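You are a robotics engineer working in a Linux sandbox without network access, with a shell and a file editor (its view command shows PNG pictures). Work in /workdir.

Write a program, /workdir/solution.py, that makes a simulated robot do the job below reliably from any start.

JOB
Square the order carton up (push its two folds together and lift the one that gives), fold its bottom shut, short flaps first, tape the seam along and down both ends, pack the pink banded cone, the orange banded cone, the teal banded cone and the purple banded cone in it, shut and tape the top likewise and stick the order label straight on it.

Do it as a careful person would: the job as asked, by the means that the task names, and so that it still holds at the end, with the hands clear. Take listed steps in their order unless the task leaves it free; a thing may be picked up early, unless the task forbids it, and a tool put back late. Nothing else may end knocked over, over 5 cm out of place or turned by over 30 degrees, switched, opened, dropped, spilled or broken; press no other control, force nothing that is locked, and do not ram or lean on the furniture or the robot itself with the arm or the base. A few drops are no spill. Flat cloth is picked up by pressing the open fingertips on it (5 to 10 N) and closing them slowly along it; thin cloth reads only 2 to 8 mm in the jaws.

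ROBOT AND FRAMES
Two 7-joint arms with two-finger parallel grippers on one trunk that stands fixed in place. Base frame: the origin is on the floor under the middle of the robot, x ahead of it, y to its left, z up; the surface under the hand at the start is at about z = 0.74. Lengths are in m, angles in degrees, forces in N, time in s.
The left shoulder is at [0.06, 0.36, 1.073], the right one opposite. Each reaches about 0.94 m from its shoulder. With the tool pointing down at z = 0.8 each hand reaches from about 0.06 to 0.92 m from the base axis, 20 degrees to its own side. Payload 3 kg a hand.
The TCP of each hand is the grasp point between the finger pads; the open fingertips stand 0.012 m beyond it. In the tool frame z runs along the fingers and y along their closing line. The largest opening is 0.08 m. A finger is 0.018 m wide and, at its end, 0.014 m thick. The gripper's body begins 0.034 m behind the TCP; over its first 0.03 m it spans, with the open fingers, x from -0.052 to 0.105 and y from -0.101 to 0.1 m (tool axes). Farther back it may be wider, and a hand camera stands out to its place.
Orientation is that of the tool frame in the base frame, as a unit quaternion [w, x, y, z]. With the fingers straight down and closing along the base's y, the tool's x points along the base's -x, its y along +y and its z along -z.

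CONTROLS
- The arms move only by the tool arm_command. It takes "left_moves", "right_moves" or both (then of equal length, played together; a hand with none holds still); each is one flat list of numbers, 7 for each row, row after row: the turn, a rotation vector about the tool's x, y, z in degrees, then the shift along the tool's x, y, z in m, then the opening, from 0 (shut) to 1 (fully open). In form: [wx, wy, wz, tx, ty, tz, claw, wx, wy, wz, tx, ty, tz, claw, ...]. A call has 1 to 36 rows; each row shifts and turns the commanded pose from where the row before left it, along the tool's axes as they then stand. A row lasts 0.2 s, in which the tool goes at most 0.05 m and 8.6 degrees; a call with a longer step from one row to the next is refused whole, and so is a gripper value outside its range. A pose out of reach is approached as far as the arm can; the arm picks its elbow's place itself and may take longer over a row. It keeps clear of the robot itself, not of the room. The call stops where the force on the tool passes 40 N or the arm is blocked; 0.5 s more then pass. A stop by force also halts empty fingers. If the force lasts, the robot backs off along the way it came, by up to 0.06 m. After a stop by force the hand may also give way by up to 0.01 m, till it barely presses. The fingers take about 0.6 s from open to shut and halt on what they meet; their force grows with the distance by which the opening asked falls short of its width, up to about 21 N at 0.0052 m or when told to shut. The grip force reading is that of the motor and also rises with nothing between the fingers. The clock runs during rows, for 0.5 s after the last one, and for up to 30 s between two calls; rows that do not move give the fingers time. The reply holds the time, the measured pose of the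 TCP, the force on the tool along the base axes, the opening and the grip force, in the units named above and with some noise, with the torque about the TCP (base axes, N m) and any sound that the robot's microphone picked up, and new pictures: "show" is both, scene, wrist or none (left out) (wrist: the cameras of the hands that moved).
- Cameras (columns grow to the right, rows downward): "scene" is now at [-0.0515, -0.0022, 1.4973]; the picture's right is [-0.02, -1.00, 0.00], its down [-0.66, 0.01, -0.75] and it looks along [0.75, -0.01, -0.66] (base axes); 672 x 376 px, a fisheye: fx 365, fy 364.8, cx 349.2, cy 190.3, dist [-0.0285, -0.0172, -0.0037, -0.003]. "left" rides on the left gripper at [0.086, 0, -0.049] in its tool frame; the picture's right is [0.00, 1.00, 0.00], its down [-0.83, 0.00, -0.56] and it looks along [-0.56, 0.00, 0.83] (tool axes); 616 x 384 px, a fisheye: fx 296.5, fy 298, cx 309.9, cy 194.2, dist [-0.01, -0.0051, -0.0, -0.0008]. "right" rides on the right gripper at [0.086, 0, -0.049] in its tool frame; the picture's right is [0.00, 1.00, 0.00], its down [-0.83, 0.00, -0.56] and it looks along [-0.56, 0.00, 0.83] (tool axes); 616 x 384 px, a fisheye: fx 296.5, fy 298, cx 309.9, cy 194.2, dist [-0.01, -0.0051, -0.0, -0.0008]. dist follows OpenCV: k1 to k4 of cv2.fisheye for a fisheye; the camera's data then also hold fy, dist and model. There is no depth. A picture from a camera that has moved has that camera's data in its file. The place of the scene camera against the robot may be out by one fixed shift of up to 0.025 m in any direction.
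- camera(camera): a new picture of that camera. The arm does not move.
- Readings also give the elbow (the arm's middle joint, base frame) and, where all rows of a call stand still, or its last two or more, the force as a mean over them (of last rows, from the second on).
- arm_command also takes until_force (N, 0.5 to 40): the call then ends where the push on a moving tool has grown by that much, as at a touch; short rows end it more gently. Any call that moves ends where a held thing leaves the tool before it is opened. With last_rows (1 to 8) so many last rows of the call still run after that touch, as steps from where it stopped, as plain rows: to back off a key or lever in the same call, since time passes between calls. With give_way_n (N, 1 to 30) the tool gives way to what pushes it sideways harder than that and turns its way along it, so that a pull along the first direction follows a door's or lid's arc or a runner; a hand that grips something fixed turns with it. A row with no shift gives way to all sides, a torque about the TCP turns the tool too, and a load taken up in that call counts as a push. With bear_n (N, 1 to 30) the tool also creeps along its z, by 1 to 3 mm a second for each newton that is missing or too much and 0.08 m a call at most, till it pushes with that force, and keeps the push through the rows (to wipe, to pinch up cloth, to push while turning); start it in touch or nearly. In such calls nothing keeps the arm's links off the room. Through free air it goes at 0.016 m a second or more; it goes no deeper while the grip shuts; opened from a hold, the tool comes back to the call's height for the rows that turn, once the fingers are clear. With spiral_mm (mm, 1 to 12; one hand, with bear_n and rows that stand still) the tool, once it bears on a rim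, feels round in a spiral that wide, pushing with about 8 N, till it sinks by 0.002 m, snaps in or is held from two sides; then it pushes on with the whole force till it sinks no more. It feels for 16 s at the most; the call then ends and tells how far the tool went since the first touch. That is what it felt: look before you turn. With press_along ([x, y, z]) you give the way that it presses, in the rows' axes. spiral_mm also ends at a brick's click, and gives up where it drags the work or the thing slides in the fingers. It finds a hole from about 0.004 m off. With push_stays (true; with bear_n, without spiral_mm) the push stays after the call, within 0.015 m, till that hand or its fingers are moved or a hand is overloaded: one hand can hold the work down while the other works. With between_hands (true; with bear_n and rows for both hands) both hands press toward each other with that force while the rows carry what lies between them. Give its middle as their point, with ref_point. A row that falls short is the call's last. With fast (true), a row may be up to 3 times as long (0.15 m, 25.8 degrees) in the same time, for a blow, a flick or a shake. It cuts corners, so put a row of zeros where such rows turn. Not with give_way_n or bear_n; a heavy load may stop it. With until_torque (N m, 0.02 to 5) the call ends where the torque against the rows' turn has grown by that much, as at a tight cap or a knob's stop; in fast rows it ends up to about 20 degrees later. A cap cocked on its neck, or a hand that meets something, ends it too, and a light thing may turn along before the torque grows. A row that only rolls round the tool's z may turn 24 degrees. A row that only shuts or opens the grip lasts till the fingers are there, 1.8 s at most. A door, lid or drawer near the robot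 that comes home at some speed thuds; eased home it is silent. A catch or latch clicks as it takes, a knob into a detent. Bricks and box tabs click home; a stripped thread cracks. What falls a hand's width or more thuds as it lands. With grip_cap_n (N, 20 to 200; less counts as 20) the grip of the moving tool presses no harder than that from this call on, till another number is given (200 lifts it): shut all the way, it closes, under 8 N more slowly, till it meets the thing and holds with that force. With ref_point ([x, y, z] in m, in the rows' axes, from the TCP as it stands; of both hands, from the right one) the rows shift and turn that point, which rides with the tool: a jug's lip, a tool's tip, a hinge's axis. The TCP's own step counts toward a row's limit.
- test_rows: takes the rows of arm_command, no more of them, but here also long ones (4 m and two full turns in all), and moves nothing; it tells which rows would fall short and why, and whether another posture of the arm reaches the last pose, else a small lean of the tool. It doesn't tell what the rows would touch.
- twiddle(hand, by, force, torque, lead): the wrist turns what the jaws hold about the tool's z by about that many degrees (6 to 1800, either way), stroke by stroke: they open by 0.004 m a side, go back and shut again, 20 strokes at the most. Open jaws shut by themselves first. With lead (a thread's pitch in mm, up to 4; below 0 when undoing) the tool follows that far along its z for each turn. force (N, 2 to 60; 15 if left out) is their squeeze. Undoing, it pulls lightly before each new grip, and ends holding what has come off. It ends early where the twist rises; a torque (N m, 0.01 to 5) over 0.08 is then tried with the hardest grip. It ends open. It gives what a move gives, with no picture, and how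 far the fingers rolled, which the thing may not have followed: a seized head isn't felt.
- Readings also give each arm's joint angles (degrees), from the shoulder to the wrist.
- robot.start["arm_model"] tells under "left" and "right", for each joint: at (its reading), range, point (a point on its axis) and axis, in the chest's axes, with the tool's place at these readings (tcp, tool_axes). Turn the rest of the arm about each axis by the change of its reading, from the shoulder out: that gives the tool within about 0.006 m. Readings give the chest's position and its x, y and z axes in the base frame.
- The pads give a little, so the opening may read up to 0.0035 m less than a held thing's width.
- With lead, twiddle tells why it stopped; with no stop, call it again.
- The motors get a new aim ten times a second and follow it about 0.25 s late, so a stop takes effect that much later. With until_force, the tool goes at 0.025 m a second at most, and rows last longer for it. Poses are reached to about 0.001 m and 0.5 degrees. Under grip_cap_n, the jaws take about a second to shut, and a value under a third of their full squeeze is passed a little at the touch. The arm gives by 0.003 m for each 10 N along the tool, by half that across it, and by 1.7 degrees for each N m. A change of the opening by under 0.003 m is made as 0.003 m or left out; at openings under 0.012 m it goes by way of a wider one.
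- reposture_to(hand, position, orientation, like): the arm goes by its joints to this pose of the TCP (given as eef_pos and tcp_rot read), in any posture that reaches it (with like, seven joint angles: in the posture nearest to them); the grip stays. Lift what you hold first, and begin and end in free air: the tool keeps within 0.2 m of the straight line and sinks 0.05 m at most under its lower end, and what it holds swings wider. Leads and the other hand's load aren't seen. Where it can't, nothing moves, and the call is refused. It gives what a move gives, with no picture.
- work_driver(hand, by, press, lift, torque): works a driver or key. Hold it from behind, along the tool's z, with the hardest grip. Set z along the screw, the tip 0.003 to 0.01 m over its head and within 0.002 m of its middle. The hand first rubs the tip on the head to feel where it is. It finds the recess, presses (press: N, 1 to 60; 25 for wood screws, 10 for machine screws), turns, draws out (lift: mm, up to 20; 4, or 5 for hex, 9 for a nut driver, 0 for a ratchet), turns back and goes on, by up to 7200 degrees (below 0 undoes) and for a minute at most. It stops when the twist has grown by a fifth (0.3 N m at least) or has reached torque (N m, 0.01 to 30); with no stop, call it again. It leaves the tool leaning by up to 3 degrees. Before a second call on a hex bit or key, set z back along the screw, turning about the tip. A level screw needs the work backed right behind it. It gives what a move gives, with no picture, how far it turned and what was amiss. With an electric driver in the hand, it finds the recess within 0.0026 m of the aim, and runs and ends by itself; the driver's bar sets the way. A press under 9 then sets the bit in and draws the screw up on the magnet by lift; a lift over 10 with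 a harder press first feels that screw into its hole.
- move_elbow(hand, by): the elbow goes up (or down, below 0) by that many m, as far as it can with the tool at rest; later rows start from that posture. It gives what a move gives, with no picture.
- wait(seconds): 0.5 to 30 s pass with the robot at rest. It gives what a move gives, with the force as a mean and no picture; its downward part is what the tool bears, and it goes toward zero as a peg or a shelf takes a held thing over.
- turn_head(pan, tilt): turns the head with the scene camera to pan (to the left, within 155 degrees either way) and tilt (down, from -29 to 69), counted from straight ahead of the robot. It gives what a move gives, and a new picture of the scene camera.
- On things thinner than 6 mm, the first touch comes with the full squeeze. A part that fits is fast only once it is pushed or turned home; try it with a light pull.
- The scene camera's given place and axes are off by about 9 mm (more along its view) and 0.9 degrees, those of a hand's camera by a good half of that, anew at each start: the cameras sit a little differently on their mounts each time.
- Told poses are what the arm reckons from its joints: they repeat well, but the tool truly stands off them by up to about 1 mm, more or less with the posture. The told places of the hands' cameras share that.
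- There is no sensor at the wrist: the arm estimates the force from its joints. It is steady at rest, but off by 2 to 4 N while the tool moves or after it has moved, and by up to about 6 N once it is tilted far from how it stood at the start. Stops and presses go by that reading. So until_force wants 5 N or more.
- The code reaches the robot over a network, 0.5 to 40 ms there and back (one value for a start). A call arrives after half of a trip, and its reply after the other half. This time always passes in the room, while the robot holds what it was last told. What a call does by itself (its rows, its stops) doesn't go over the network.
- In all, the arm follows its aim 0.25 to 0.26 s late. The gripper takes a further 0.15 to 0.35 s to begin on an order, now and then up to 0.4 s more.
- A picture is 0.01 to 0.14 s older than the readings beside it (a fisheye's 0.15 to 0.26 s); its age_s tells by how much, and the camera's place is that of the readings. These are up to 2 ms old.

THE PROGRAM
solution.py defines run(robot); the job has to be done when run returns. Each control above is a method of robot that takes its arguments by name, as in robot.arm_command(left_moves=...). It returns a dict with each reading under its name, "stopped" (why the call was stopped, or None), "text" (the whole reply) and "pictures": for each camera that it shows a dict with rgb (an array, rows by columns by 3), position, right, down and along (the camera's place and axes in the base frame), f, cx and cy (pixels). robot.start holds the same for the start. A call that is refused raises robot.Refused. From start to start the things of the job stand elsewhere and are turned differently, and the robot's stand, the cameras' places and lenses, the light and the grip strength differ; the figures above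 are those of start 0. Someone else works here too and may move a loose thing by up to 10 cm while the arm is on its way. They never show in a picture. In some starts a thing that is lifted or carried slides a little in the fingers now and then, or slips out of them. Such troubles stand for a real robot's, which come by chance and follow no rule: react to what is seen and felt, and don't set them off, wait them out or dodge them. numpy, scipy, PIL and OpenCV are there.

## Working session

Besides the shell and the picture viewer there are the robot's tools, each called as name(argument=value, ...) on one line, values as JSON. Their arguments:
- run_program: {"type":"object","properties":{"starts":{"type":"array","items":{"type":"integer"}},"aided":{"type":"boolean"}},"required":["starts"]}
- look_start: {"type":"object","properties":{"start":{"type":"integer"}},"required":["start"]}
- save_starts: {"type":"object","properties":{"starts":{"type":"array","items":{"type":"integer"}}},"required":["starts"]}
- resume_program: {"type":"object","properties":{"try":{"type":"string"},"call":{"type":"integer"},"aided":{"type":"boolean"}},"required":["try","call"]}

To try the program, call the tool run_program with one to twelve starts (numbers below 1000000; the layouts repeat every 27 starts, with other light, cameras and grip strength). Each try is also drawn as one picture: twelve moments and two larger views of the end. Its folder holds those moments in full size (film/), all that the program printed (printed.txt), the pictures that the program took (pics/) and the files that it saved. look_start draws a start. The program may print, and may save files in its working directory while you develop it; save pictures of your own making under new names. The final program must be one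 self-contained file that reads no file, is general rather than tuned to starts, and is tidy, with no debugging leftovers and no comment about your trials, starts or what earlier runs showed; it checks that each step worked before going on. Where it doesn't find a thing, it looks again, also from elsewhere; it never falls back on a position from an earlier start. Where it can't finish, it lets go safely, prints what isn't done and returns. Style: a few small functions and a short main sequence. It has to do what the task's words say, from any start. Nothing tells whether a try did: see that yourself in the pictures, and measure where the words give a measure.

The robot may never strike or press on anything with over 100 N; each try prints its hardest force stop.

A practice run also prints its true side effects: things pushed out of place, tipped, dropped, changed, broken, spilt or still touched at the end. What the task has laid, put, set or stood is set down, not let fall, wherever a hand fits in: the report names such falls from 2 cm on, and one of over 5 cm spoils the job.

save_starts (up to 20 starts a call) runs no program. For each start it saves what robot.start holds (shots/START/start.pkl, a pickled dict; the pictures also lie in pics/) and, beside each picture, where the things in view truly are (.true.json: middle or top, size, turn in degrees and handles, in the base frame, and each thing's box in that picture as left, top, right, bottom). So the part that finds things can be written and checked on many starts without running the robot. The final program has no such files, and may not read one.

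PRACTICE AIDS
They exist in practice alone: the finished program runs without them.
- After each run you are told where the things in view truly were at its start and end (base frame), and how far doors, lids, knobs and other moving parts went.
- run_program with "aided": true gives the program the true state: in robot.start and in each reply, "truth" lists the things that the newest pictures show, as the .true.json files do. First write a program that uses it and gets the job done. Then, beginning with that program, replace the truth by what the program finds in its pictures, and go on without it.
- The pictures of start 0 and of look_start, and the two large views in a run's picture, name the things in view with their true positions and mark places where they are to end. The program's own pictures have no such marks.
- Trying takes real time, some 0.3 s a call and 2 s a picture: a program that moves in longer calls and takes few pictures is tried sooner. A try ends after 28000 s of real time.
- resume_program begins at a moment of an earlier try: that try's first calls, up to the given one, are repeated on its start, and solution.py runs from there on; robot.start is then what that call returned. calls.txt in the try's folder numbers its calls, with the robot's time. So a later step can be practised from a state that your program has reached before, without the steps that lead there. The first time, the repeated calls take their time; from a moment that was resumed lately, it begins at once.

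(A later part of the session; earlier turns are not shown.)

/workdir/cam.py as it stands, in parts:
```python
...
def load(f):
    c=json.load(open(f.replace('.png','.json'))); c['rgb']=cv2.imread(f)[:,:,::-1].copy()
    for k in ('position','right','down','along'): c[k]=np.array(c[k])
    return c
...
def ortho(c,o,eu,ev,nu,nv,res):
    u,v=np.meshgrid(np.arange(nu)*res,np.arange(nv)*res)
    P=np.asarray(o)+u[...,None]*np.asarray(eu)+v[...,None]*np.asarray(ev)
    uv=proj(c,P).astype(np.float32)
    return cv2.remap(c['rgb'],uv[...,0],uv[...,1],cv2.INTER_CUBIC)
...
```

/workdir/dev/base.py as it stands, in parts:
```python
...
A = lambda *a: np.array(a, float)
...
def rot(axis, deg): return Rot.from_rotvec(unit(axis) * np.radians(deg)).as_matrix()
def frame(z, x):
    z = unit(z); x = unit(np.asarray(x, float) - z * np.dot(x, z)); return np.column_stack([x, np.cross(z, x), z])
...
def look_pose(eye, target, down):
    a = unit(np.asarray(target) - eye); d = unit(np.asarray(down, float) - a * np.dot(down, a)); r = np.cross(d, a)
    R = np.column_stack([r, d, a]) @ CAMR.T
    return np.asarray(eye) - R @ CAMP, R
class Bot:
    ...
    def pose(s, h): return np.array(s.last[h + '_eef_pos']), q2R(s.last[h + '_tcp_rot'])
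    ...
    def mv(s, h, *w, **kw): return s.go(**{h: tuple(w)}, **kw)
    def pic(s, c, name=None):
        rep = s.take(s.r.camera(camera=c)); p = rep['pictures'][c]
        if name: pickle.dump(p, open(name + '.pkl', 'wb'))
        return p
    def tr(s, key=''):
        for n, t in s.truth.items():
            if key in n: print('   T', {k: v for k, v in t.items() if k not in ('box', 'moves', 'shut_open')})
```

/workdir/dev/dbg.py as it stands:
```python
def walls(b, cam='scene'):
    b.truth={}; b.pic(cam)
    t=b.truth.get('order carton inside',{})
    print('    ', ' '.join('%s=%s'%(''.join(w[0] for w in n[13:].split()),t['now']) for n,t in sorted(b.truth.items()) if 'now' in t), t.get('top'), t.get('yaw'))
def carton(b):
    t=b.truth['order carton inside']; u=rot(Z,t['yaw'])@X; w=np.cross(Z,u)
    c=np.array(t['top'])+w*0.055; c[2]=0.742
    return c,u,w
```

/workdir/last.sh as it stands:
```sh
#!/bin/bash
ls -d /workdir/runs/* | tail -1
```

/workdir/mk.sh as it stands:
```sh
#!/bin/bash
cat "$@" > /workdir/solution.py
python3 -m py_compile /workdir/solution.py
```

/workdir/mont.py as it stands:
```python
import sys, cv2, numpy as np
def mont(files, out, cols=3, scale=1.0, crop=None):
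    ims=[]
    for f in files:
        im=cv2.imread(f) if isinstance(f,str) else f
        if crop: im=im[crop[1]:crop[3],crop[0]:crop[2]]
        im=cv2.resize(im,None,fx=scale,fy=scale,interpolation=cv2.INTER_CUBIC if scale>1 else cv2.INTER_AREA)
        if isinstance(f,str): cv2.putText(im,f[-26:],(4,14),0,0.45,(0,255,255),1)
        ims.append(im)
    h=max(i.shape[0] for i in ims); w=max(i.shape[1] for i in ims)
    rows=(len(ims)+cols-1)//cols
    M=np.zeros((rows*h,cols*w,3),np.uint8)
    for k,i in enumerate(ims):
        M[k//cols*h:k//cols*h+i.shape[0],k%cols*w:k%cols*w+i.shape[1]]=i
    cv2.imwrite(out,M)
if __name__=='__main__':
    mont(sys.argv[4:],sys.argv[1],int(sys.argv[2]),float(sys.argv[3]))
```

run_program(starts=[16], aided=true)

```text
start 16: the program ran to its end; ended at 16 s after 9 calls; force stops 0; side effects: order gun is still touched; picture: runs/009_start16/film.png
truly, at the start (base frame, m): pink banded cone middle [0.682, -0.276, 0.787], turned -107.0 degrees; order carton inside top [0.6, 0.175, 0.818], turned -90.0 degrees; orange banded cone middle [0.563, -0.308, 0.787], turned 139.0 degrees; teal banded cone middle [0.482, -0.264, 0.787], turned 120.0 degrees; purple banded cone middle [0.495, -0.177, 0.787], turned -10.0 degrees; order label middle [0.765, -0.175, 0.815], turned -90.0 degrees; order carton left wall middle [0.655, 0.205, 0.748], turned to 2.0 degrees (shut 90.0, open 0.0); order carton left bottom flap middle [0.56, 0.205, 0.748], turned to 0.0 degrees (shut 90.0, open 0.0); order carton front bottom flap middle [0.556, 0.175, 0.742], turned to 0.0 degrees (shut 90.0, open 0.0); order carton back wall middle [0.655, 0.025, 0.751], turned to 178.0 degrees (shut 90.0, open 0.0); order carton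 back bottom flap middle [0.556, 0.025, 0.751], turned to 0.0 degrees (shut 90.0, open 0.0); order carton left top flap middle [0.75, 0.205, 0.748], turned to 0.0 degrees (shut 90.0, open 0.0); order carton front top flap middle [0.754, 0.175, 0.742], turned to 0.0 degrees (shut 90.0, open 0.0); order carton right wall middle [0.655, -0.005, 0.744], turned to 2.0 degrees (shut 90.0, open 0.0); order carton right bottom flap middle [0.56, -0.005, 0.744], turned to -0.0 degrees (shut 90.0, open 0.0); order carton back top flap middle [0.754, 0.025, 0.751], turned to 0.0 degrees (shut 90.0, open 0.0)
truly, at the end (base frame, m): pink banded cone middle [0.682, -0.276, 0.787], turned -107.0 degrees; order carton inside top [0.6, 0.175, 0.818], turned -90.0 degrees; orange banded cone middle [0.563, -0.308, 0.787], turned 139.0 degrees; teal banded cone middle [0.482, -0.264, 0.787], turned 120.0 degrees; purple banded cone middle [0.495, -0.177, 0.787], turned -10.0 degrees; order label middle [0.765, -0.175, 0.815], turned -90.0 degrees; red tape gun middle [0.583, 0.099, 1.058], turned -41.0 degrees; order carton back bottom flap middle [0.556, 0.025, 0.751], turned to 0.0 degrees (shut 90.0, open 0.0); order carton back wall middle [0.655, 0.025, 0.751], turned to 178.0 degrees (shut 90.0, open 0.0); order carton front bottom flap middle [0.556, 0.175, 0.742], turned to 0.0 degrees (shut 90.0, open 0.0); order carton left bottom flap middle [0.56, 0.205, 0.748], turned to 0.0 degrees (shut 90.0, open 0.0); order carton left wall middle [0.655, 0.205, 0.748], turned to 2.0 degrees (shut 90.0, open 0.0); order carton right bottom flap middle [0.56, -0.005, 0.744], turned to -0.0 degrees (shut 90.0, open 0.0); order carton right wall middle [0.655, -0.005, 0.744], turned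 to 2.0 degrees (shut 90.0, open 0.0); order carton back top flap middle [0.754, 0.025, 0.751], turned to 0.0 degrees (shut 90.0, open 0.0); order carton left top flap middle [0.75, 0.205, 0.748], turned to 0.0 degrees (shut 90.0, open 0.0)
truly, parts that move: order carton left wall turns from 90 (shut) to 0 (open) degrees: 2 at the start, 2 to 2 on the way, 2 at the end; order carton left bottom flap turns from 90 (shut) to 0 (open) degrees: 0 at the start, 0 to 0 on the way, 0 at the end; order carton front bottom flap turns from 90 (shut) to 0 (open) degrees: 0 at the start, 0 to 0 on the way, 0 at the end; order carton back wall turns from 90 (shut) to 0 (open) degrees: 178 at the start, 178 to 178 on the way, 178 at the end; order carton back bottom flap turns from 90 (shut) to 0 (open) degrees: 0 at the start, 0 to 0 on the way, 0 at the end; order carton left top flap turns from 90 (shut) to 0 (open) degrees: 0 at the start, 0 to 0 on the way, 0 at the end; order carton front top flap turns from 90 (shut) to 0 (open) degrees: 0 at the start, 0 to 0 on the way, 0 at the end; order carton right wall turns from 90 (shut) to 0 (open) degrees: 2 at the start, 2 to 2 on the way, 2 at the end
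[3.0] l p[0.5493 0.3605 1.0007] e[-0.7  0.5  0.7] a0.3 F[ 0.9 -1.4  1.2] o0.08 g0.1 q[6.1, -4.8, -6.2, 135.3, -0.4, 49.4, 0.1]  
[3.0] r p[ 0.4497 -0.3999  1.0505] e[-0.3  0.1  0.5] a0.3 F[0.2 0.9 1.3] o0.08 g0.1 q[-0.7, -26.2, -5.0, 148.4, -2.4, 57.8, -3.7]  
[4.3] l p[0.6146 0.3659 0.8694] e[ 1.5 -0.2  0.4] a0.1 F[-0.1 -2.2  0.7] o0.0481 g0.1 q[5.1, 19.0, -5.7, 126.4, 3.0, 34.7, -0.7]  
[5.7] l p[0.6122 0.3666 0.7699] e[-0.9  0.5 -1.1] a0.2 F[0.3 0.1 1.2] o0.0481 g0.0 q[3.8, 32.1, -3.9, 124.8, 5.0, 23.2, -2.2]  
[7.3] l p[0.6121 0.3666 0.77  ] e[-0.1  0.   0.1] a0.1 F[0.3 0.1 0.8] o0.0219 g30.3 q[3.6, 32.1, -3.8, 124.9, 5.1, 23.2, -2.3]  
[8.4] l p[0.6131 0.3661 0.7995] e[-0.   0.   0.5] a0.5 F[ 0.3 -1.8 -4.6] o0.0219 g29.5 q[4.1, 28.1, -4.3, 125.4, 4.6, 27.0, -1.8]  
   T {'name': 'red tape gun', 'centre': [0.655, 0.386, 0.798], 'size': [0.307, 0.125, 0.058], 'yaw': 2.0, 'tilt': 0, 'foot_top_z': [0.768, 0.828], 'handles': [[0.562, 0.365, 0.799]]}
[0.04, 0.45, 0.15]
[10.8] l p[0.611  0.3655 1.0678] e[-2.1 -0.6 -1.2] a0.5 F[ 0.1 -1.2 -4.7] o0.0219 g29.7 q[5.4, 0.5, -6.0, 118.5, 0.0, 60.7, 1.8]  
[16.3] l p[0.6002 0.0998 1.1   ] e[ 0.2 -0.2  0. ] a0.5 F[ 4.9  1.9 -4.6] o0.0219 g29.5 q[3.5, 11.5, 3.0, 122.0, 94.0, 84.7, 45.8]  
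   T {'name': 'red tape gun', 'centre': [0.583, 0.099, 1.058], 'size': [0.307, 0.125, 0.058], 'yaw': -29.0, 'tilt': 90, 'foot_top_z': [0.904, 1.212], 'handles': [[0.6, 0.1, 1.151]]}
[0.0, 0.1, -0.25]
```

```bash
cd /workdir; R=$(./last.sh); echo $R; python3 mont.py v/a.png 3 1 $(ls $R/pics/*.png | tail -6)
```

```text
/workdir/runs/009_start16
```

View /workdir/v/a.png

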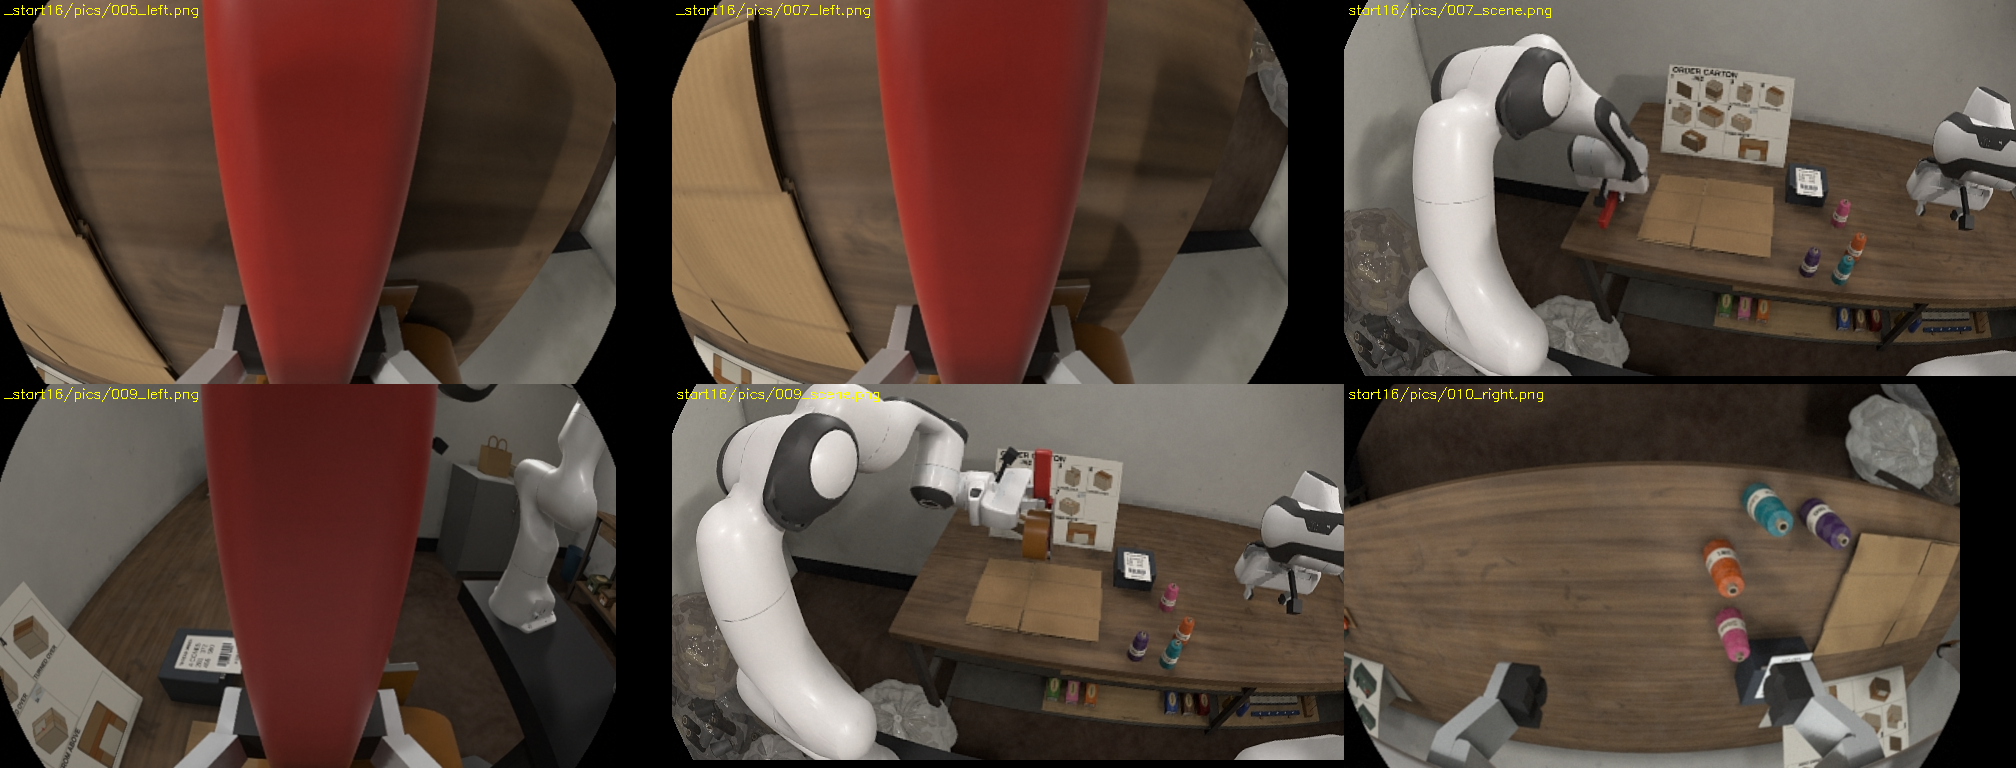

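```bash
cd /workdir; cat > dev/e3.py <<'E'
ROLLER=A(-.182,-.033,0)
def gp(c,lean):
    R=rot(Y,lean)@frame(-Y,Z); return c-R@ROLLER,R
def st(b):
    r=b.r.wait(seconds=.5); print('     F',r['left_force'],'T',r['left_torque'],r['left_opening'])
def run(robot):
    b = Bot(robot); b.claw['left']=0
    p,R=look_pose(A(.63,-.09,.885),A(.63,.1,.79),Y+Z)
    b.mv('right',A(p[0],p[1]-.05,1.0),R)
    c=A(.58,.11,.7525+.013)
    b.mv('left',*gp(c+Z*.01,15),step=.03); st(b)
    b.mv('right',p,R,show='wrist')
    b.mv('left',*gp(c-Z*.01,15),until_force=6); st(b)
    p0,R0=b.pose('left'); c=p0+R0@ROLLER; print(c)
    b.mv('left',*gp(c-Z*.002,15)); st(b); b.pic('right')
    for d in (.01,.03,.06):
        b.mv('left',b.pose('left')[0]+X*(.01 if d<.02 else .03),None,step=.005); st(b); b.pic('right')
    b.mv('left',b.pose('left')[0]+X*.02+Z*.02,None,step=.005); st(b); b.pic('right'); b.tr('inside'); b.tr('tape')
    p0,R0=b.pose('left'); c=p0+R0@ROLLER
    for l in (0,-20,-35):
        b.mv('left',*gp(c,l),step=.01); st(b); b.pic('right')
    b.mv('left',b.pose('left')[0]+X*.02+Z*.02,None,step=.005); st(b); b.pic('right');b.pic('scene'); b.tr('inside'); b.tr('tape')
E
./mk.sh dev/base.py dev/dbg.py dev/e3.py
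```

```text
(no output)
```

resume_program(try="009_start16", call=8, aided=true)

```text
start 16: the program ran to its end; ended at 48 s after 34 calls; force stops 0; side effects: order gun is still touched; picture: runs/010_start16/film.png
truly, at the start (base frame, m): pink banded cone middle [0.682, -0.276, 0.787], turned -107.0 degrees; order carton inside top [0.6, 0.175, 0.818], turned -90.0 degrees; orange banded cone middle [0.563, -0.308, 0.787], turned 139.0 degrees; teal banded cone middle [0.482, -0.264, 0.787], turned 120.0 degrees; purple banded cone middle [0.495, -0.177, 0.787], turned -10.0 degrees; order label middle [0.765, -0.175, 0.815], turned -90.0 degrees; order carton left wall middle [0.655, 0.205, 0.748], turned to 2.0 degrees (shut 90.0, open 0.0); order carton left bottom flap middle [0.56, 0.205, 0.748], turned to 0.0 degrees (shut 90.0, open 0.0); order carton front bottom flap middle [0.556, 0.175, 0.742], turned to 0.0 degrees (shut 90.0, open 0.0); order carton back wall middle [0.655, 0.025, 0.751], turned to 178.0 degrees (shut 90.0, open 0.0); order carton back bottom flap middle [0.556, 0.025, 0.751], turned to 0.0 degrees (shut 90.0, open 0.0); order carton left top flap middle [0.75, 0.205, 0.748], turned to 0.0 degrees (shut 90.0, open 0.0); order carton front top flap middle [0.754, 0.175, 0.742], turned to 0.0 degrees (shut 90.0, open 0.0); order carton right wall middle [0.655, -0.005, 0.744], turned to 2.0 degrees (shut 90.0, open 0.0); order carton right bottom flap middle [0.56, -0.005, 0.744], turned to -0.0 degrees (shut 90.0, open 0.0); order carton back top flap middle [0.754, 0.025, 0.751], turned to 0.0 degrees (shut 90.0, open 0.0)
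truly, at the end (base frame, m): pink banded cone middle [0.682, -0.276, 0.787], turned -107.0 degrees; orange banded cone middle [0.563, -0.308, 0.787], turned 139.0 degrees; teal banded cone middle [0.482, -0.264, 0.787], turned 120.0 degrees; purple banded cone middle [0.495, -0.177, 0.787], turned -10.0 degrees; order label middle [0.765, -0.175, 0.815], turned -90.0 degrees; red tape gun middle [0.566, 0.109, 0.891], turned 0.0 degrees; order carton back wall middle [0.655, 0.025, 0.751], turned to 178.0 degrees (shut 90.0, open 0.0); order carton right wall middle [0.655, -0.005, 0.744], turned to 2.0 degrees (shut 90.0, open 0.0); order carton back bottom flap middle [0.556, 0.025, 0.751], turned to 0.4 degrees (shut 90.0, open 0.0); order carton right bottom flap middle [0.56, -0.005, 0.744], turned to -0.0 degrees (shut 90.0, open 0.0); order carton back top flap middle [0.754, 0.025, 0.751], turned to 0.0 degrees (shut 90.0, open 0.0); order carton right top flap middle [0.75, -0.005, 0.744], turned to -0.0 degrees (shut 90.0, open 0.0); order carton front bottom flap middle [0.556, 0.175, 0.742], turned to 0.1 degrees (shut 90.0, open 0.0); order carton left bottom flap middle [0.56, 0.205, 0.748], turned to 0.0 degrees (shut 90.0, open 0.0); order carton left wall middle [0.655, 0.205, 0.748], turned to 2.0 degrees (shut 90.0, open 0.0); order carton left top flap middle [0.75, 0.205, 0.748], turned to 0.0 degrees (shut 90.0, open 0.0)
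truly, parts that move: order carton left wall turns from 90 (shut) to 0 (open) degrees: 2 at the start, 2 to 2 on the way, 2 at the end; order carton left bottom flap turns from 90 (shut) to 0 (open) degrees: 0 at the start, 0 to 0 on the way, 0 at the end; order carton front bottom flap turns from 90 (shut) to 0 (open) degrees: 0 at the start, 0 to 0.1 on the way, 0.1 at the end; order carton back wall turns from 90 (shut) to 0 (open) degrees: 178 at the start, 178 to 178 on the way, 178 at the end; order carton back bottom flap turns from 90 (shut) to 0 (open) degrees: 0 at the start, 0 to 0.5 on the way, 0.4 at the end; order carton left top flap turns from 90 (shut) to 0 (open) degrees: 0 at the start, 0 to 0 on the way, 0 at the end; order carton front top flap turns from 90 (shut) to 0 (open) degrees: 0 at the start, 0 to 0 on the way, 0 at the end; order carton right wall turns from 90 (shut) to 0 (open) degrees: 2 at the start, 2 to 2 on the way, 2 at the end
7] a0.1 F[ 2.8  2.2 -2.6] o0.0219 g30.1 q[3.9, 28.4, 1.2, 120.4, 93.9, 87.1, 46.2] stopped in row 1 (left hand): the force on the tool changed by as much as was asked; the commanded pose now li 
     F [2.9, 2.1, -2.5] T [0.28, 0.06, -0.08] 0.0219
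[0.5796 0.1093 0.7662]
[26.0] l p[0.5946 0.1093 0.9504] e[-0.2 -0.   1.9] a0.1 F[3.7 1.9 2.8] o0.0219 g30.0 q[4.0, 28.4, 1.2, 120.5, 93.9, 87.0, 46.0]  
     F [3.8, 1.9, 4.1] T [0.4, -0.06, -0.1] 0.0219
[28.0] l p[0.6041 0.1094 0.95  ] e[-0.5  0.1 -0.4] a0.6 F[2.5 0.9 4.2] o0.0219 g29.8 q[3.9, 29.5, 1.2, 118.6, 93.8, 87.0, 47.3]  
     F [2.5, 0.9, 3.8] T [0.09, 0.04, -0.02] 0.0219
[30.8] l p[0.6346 0.1095 0.9503] e[0.5 0.1 0.3] a0.2 F[2.7 1.8 3.3] o0.0219 g30.6 q[3.6, 33.1, 1.2, 112.4, 93.4, 86.9, 49.8]  
     F [2.7, 1.8, 3.2] T [0.13, 0.11, -0.06] 0.0219
[33.5] l p[0.6641 0.1092 0.9504] e[-0.5 -0.3  0.1] a0.2 F[2.2 2.2 4. ] o0.0219 g29.6 q[3.4, 36.8, 1.3, 106.0, 93.0, 86.7, 52.6]  
     F [2.3, 2.2, 3.8] T [0.12, 0.09, -0.09] 0.0219
[36.3] l p[0.6841 0.1098 0.969 ] e[ 0.   0.6 -1.4] a0.5 F[ 3.   2.3 -4.5] o0.0219 g30.0 q[3.2, 37.3, 1.4, 102.2, 92.7, 86.7, 55.5]  
     F [3.1, 2.2, -4.4] T [-0.02, -0.18, 0.0] 0.0219
   T {'name': 'order carton inside', 'top': [0.6, 0.175, 0.818], 'size': [0.198, 0.138], 'yaw': -90.0}
   T {'name': 'red tape gun', 'centre': [0.657, 0.109, 0.933], 'size': [0.307, 0.125, 0.058], 'yaw': -179.0, 'tilt': 90, 'foot_top_z': [0.768, 1.097], 'handles': [[0.698, 0.11, 1.019]]}
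[38.9] l p[0.6356 0.1099 0.9659] e[ 0.1  0.3 -0.8] a0.2 F[ 3.9  1.2 -3.6] o0.0219 g30.4 q[3.1, 31.2, 1.8, 112.8, 92.9, 86.5, 35.9]  
     F [3.5, 1.5, -3.3] T [0.19, -0.06, -0.07] 0.0219
[42.0] l p[0.5752 0.1091 0.9445] e[-0.1 -0.5  0.1] a0.5 F[ 3.4  1.6 -2.7] o0.0219 g30.2 q[3.0, 26.9, 2.5, 124.2, 94.3, 86.5, 8.3]  
     F [3.5, 1.9, -3.5] T [0.19, 0.12, 0.01] 0.0219
[44.6] l p[0.5372 0.1095 0.9147] e[ 0.1 -0.1 -0.1] a0.5 F[ 3.9  2.  -2.5] o0.0219 g30.2 q[3.0, 27.2, 2.7, 129.6, 94.4, 86.7, -11.5]  
     F [4.1, 1.6, -2.9] T [0.22, 0.11, -0.14] 0.0219
[47.4] l p[0.5568 0.1098 0.9356] e[-0.4  0.3  0.9] a0.3 F[ 3.6  0.  -3.5] o0.0219 g29.9 q[4.8, 26.0, 0.7, 127.2, 94.5, 87.1, -8.2]  
     F [3.6, 0.0, -3.5] T [0.13, 0.14, -0.18] 0.0219
   T {'name': 'order carton inside', 'top': [0.6, 0.175, 0.818], 'size': [0.198, 0.138], 'yaw': -90.0}
   T {'name': 'red tape gun', 'centre': [0.566, 0.109, 0.891], 'size': [0.307, 0.125, 0.058], 'yaw': 0.0, 'tilt': 90, 'foot_top_z': [0.729, 1.052], 'handles': [[0.527, 0.11, 0.977]]}
```

```bash
cd /workdir; R=$(./last.sh); echo $R; cut -c1-110 $R/printed.txt | head -14; python3 mont.py v/a.png 3 1 $(ls $R/pics/*right.png | tail -9)
```

```text
/workdir/runs/010_start16
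[19.3] r p[ 0.628  -0.04    1.0009] e[-2.   1.   0.9] a0.6 F[-5.2  0.9 -0.7] o0.08 g0.0 q[23.3, 17.4, 1.4, 110
[20.8] l p[0.595  0.1101 0.9595] e[-0.2  0.1 -0.3] a0.4 F[ 2.9  1.4 -3.1] o0.0219 g29.7 q[4.1, 27.3, 1.0, 120.
     F [2.9, 1.9, -3.4] T [0.25, -0.08, -0.02] 0.0219
[22.9] r p[0.6293 0.0088 0.8838] e[-0.7 -0.2 -0.4] a0.5 F[-3.3 -0.3 -0.3] o0.08 g0.1 q[24.4, 31.9, 5.9, 106.2,
[24.2] l p[0.5952 0.1095 0.9505] e[-0.  -0.5 10.7] a0.1 F[ 2.8  2.2 -2.6] o0.0219 g30.1 q[3.9, 28.4, 1.2, 120.
     F [2.9, 2.1, -2.5] T [0.28, 0.06, -0.08] 0.0219
[0.5796 0.1093 0.7662]
[26.0] l p[0.5946 0.1093 0.9504] e[-0.2 -0.   1.9] a0.1 F[3.7 1.9 2.8] o0.0219 g30.0 q[4.0, 28.4, 1.2, 120.5, 
     F [3.8, 1.9, 4.1] T [0.4, -0.06, -0.1] 0.0219
[28.0] l p[0.6041 0.1094 0.95  ] e[-0.5  0.1 -0.4] a0.6 F[2.5 0.9 4.2] o0.0219 g29.8 q[3.9, 29.5, 1.2, 118.6, 
     F [2.5, 0.9, 3.8] T [0.09, 0.04, -0.02] 0.0219
[30.8] l p[0.6346 0.1095 0.9503] e[0.5 0.1 0.3] a0.2 F[2.7 1.8 3.3] o0.0219 g30.6 q[3.6, 33.1, 1.2, 112.4, 93.
     F [2.7, 1.8, 3.2] T [0.13, 0.11, -0.06] 0.0219
[33.5] l p[0.6641 0.1092 0.9504] e[-0.5 -0.3  0.1] a0.2 F[2.2 2.2 4. ] o0.0219 g29.6 q[3.4, 36.8, 1.3, 106.0, 
```

View /workdir/v/a.png

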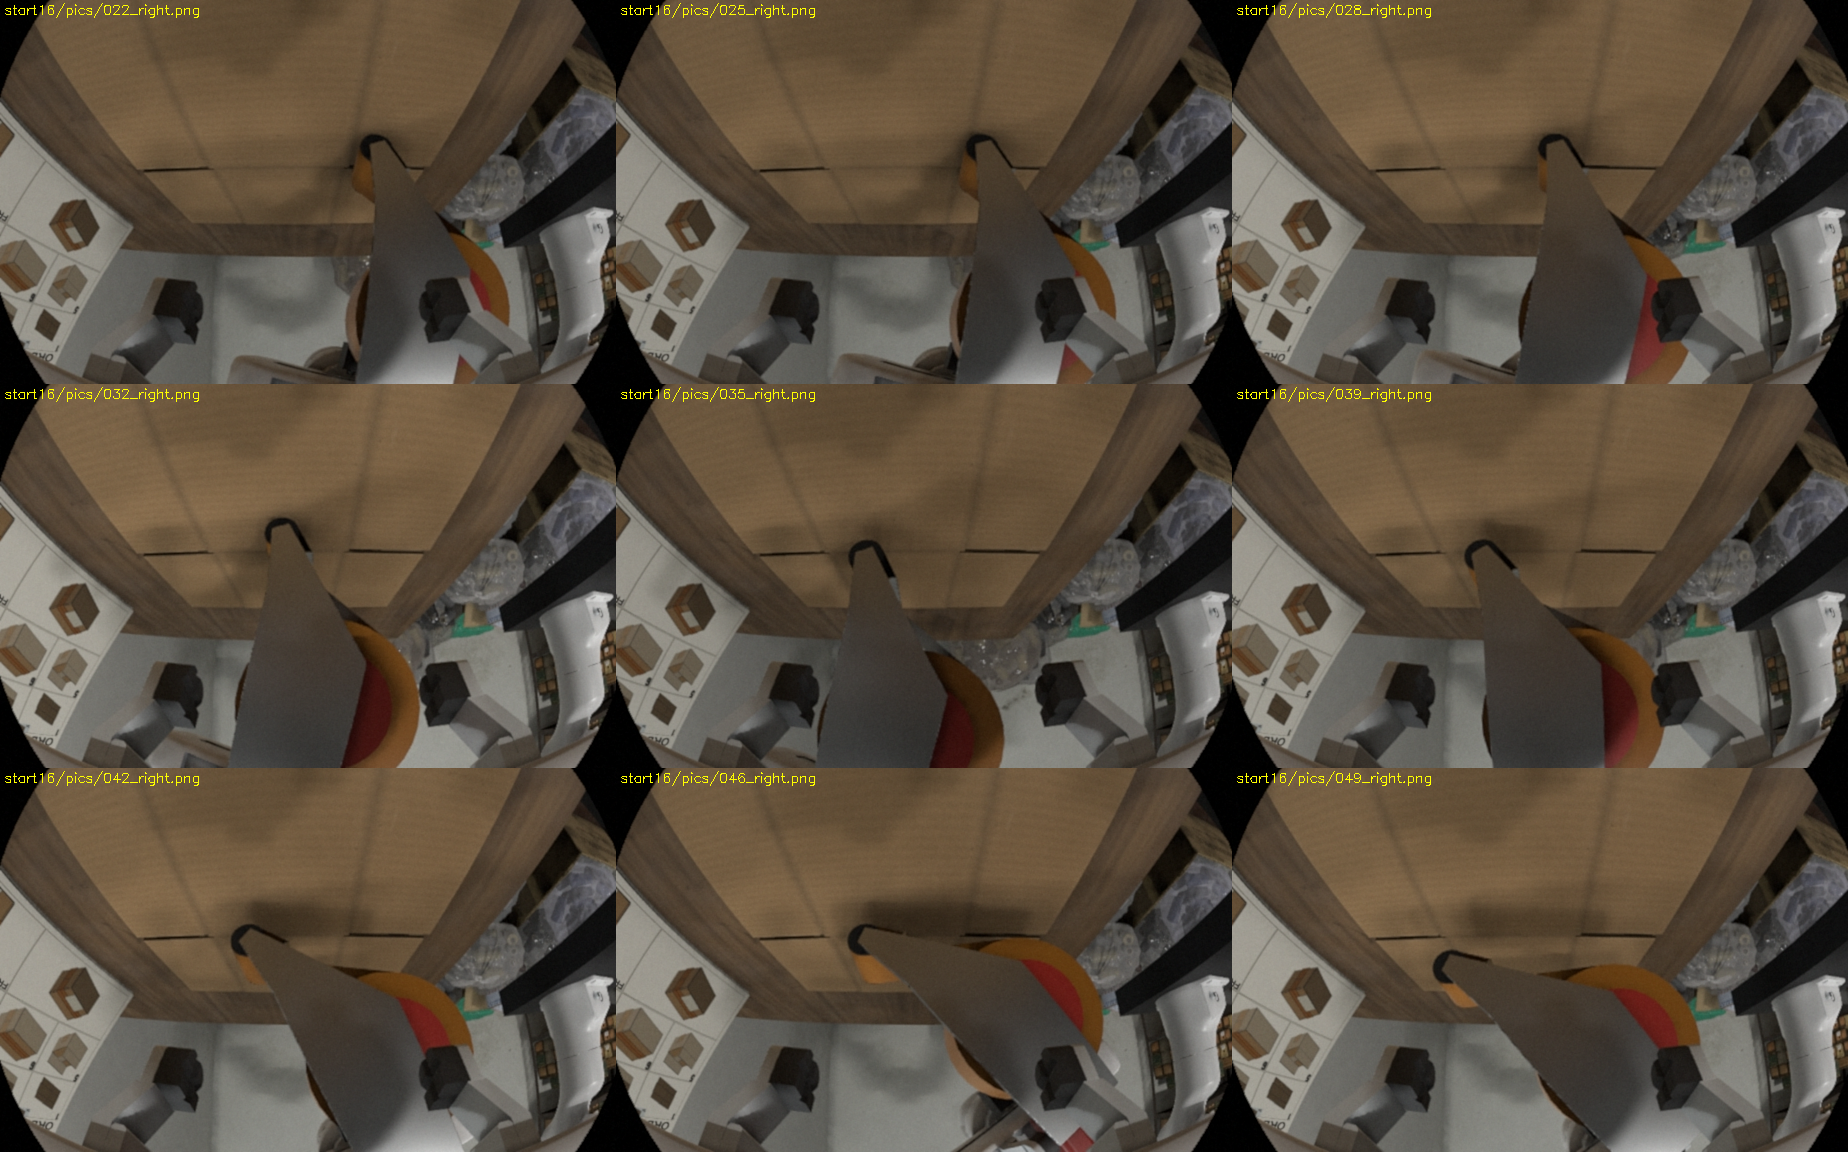

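```bash
cd /workdir; python3 -c "
from cam import *
from mont import *
ims=[]
for s in range(27):
    c=load(f'shots/{s}/pics/000_scene.png'); r=0.004
    im=ortho(c,(1.1,.6,.74),(0,-1,0),(-1,0,0),320,225,r)[:,:,::-1].copy()
    for x in np.arange(.3,1.1,.1): i=int(round((1.1-x)/r)); im[i,::4]=(0,255,255)
    for y in np.arange(-.6,.6,.2): i=int(round((.6-y)/r)); im[::4,i]=(255,255,0) if abs(y)>.01 else (0,0,255)
    cv2.putText(im,str(s),(4,20),0,.7,(0,255,0),2); ims.append(im)
mont(ims,'v/a.png',6,1)
"
```

```text
(no output)
```

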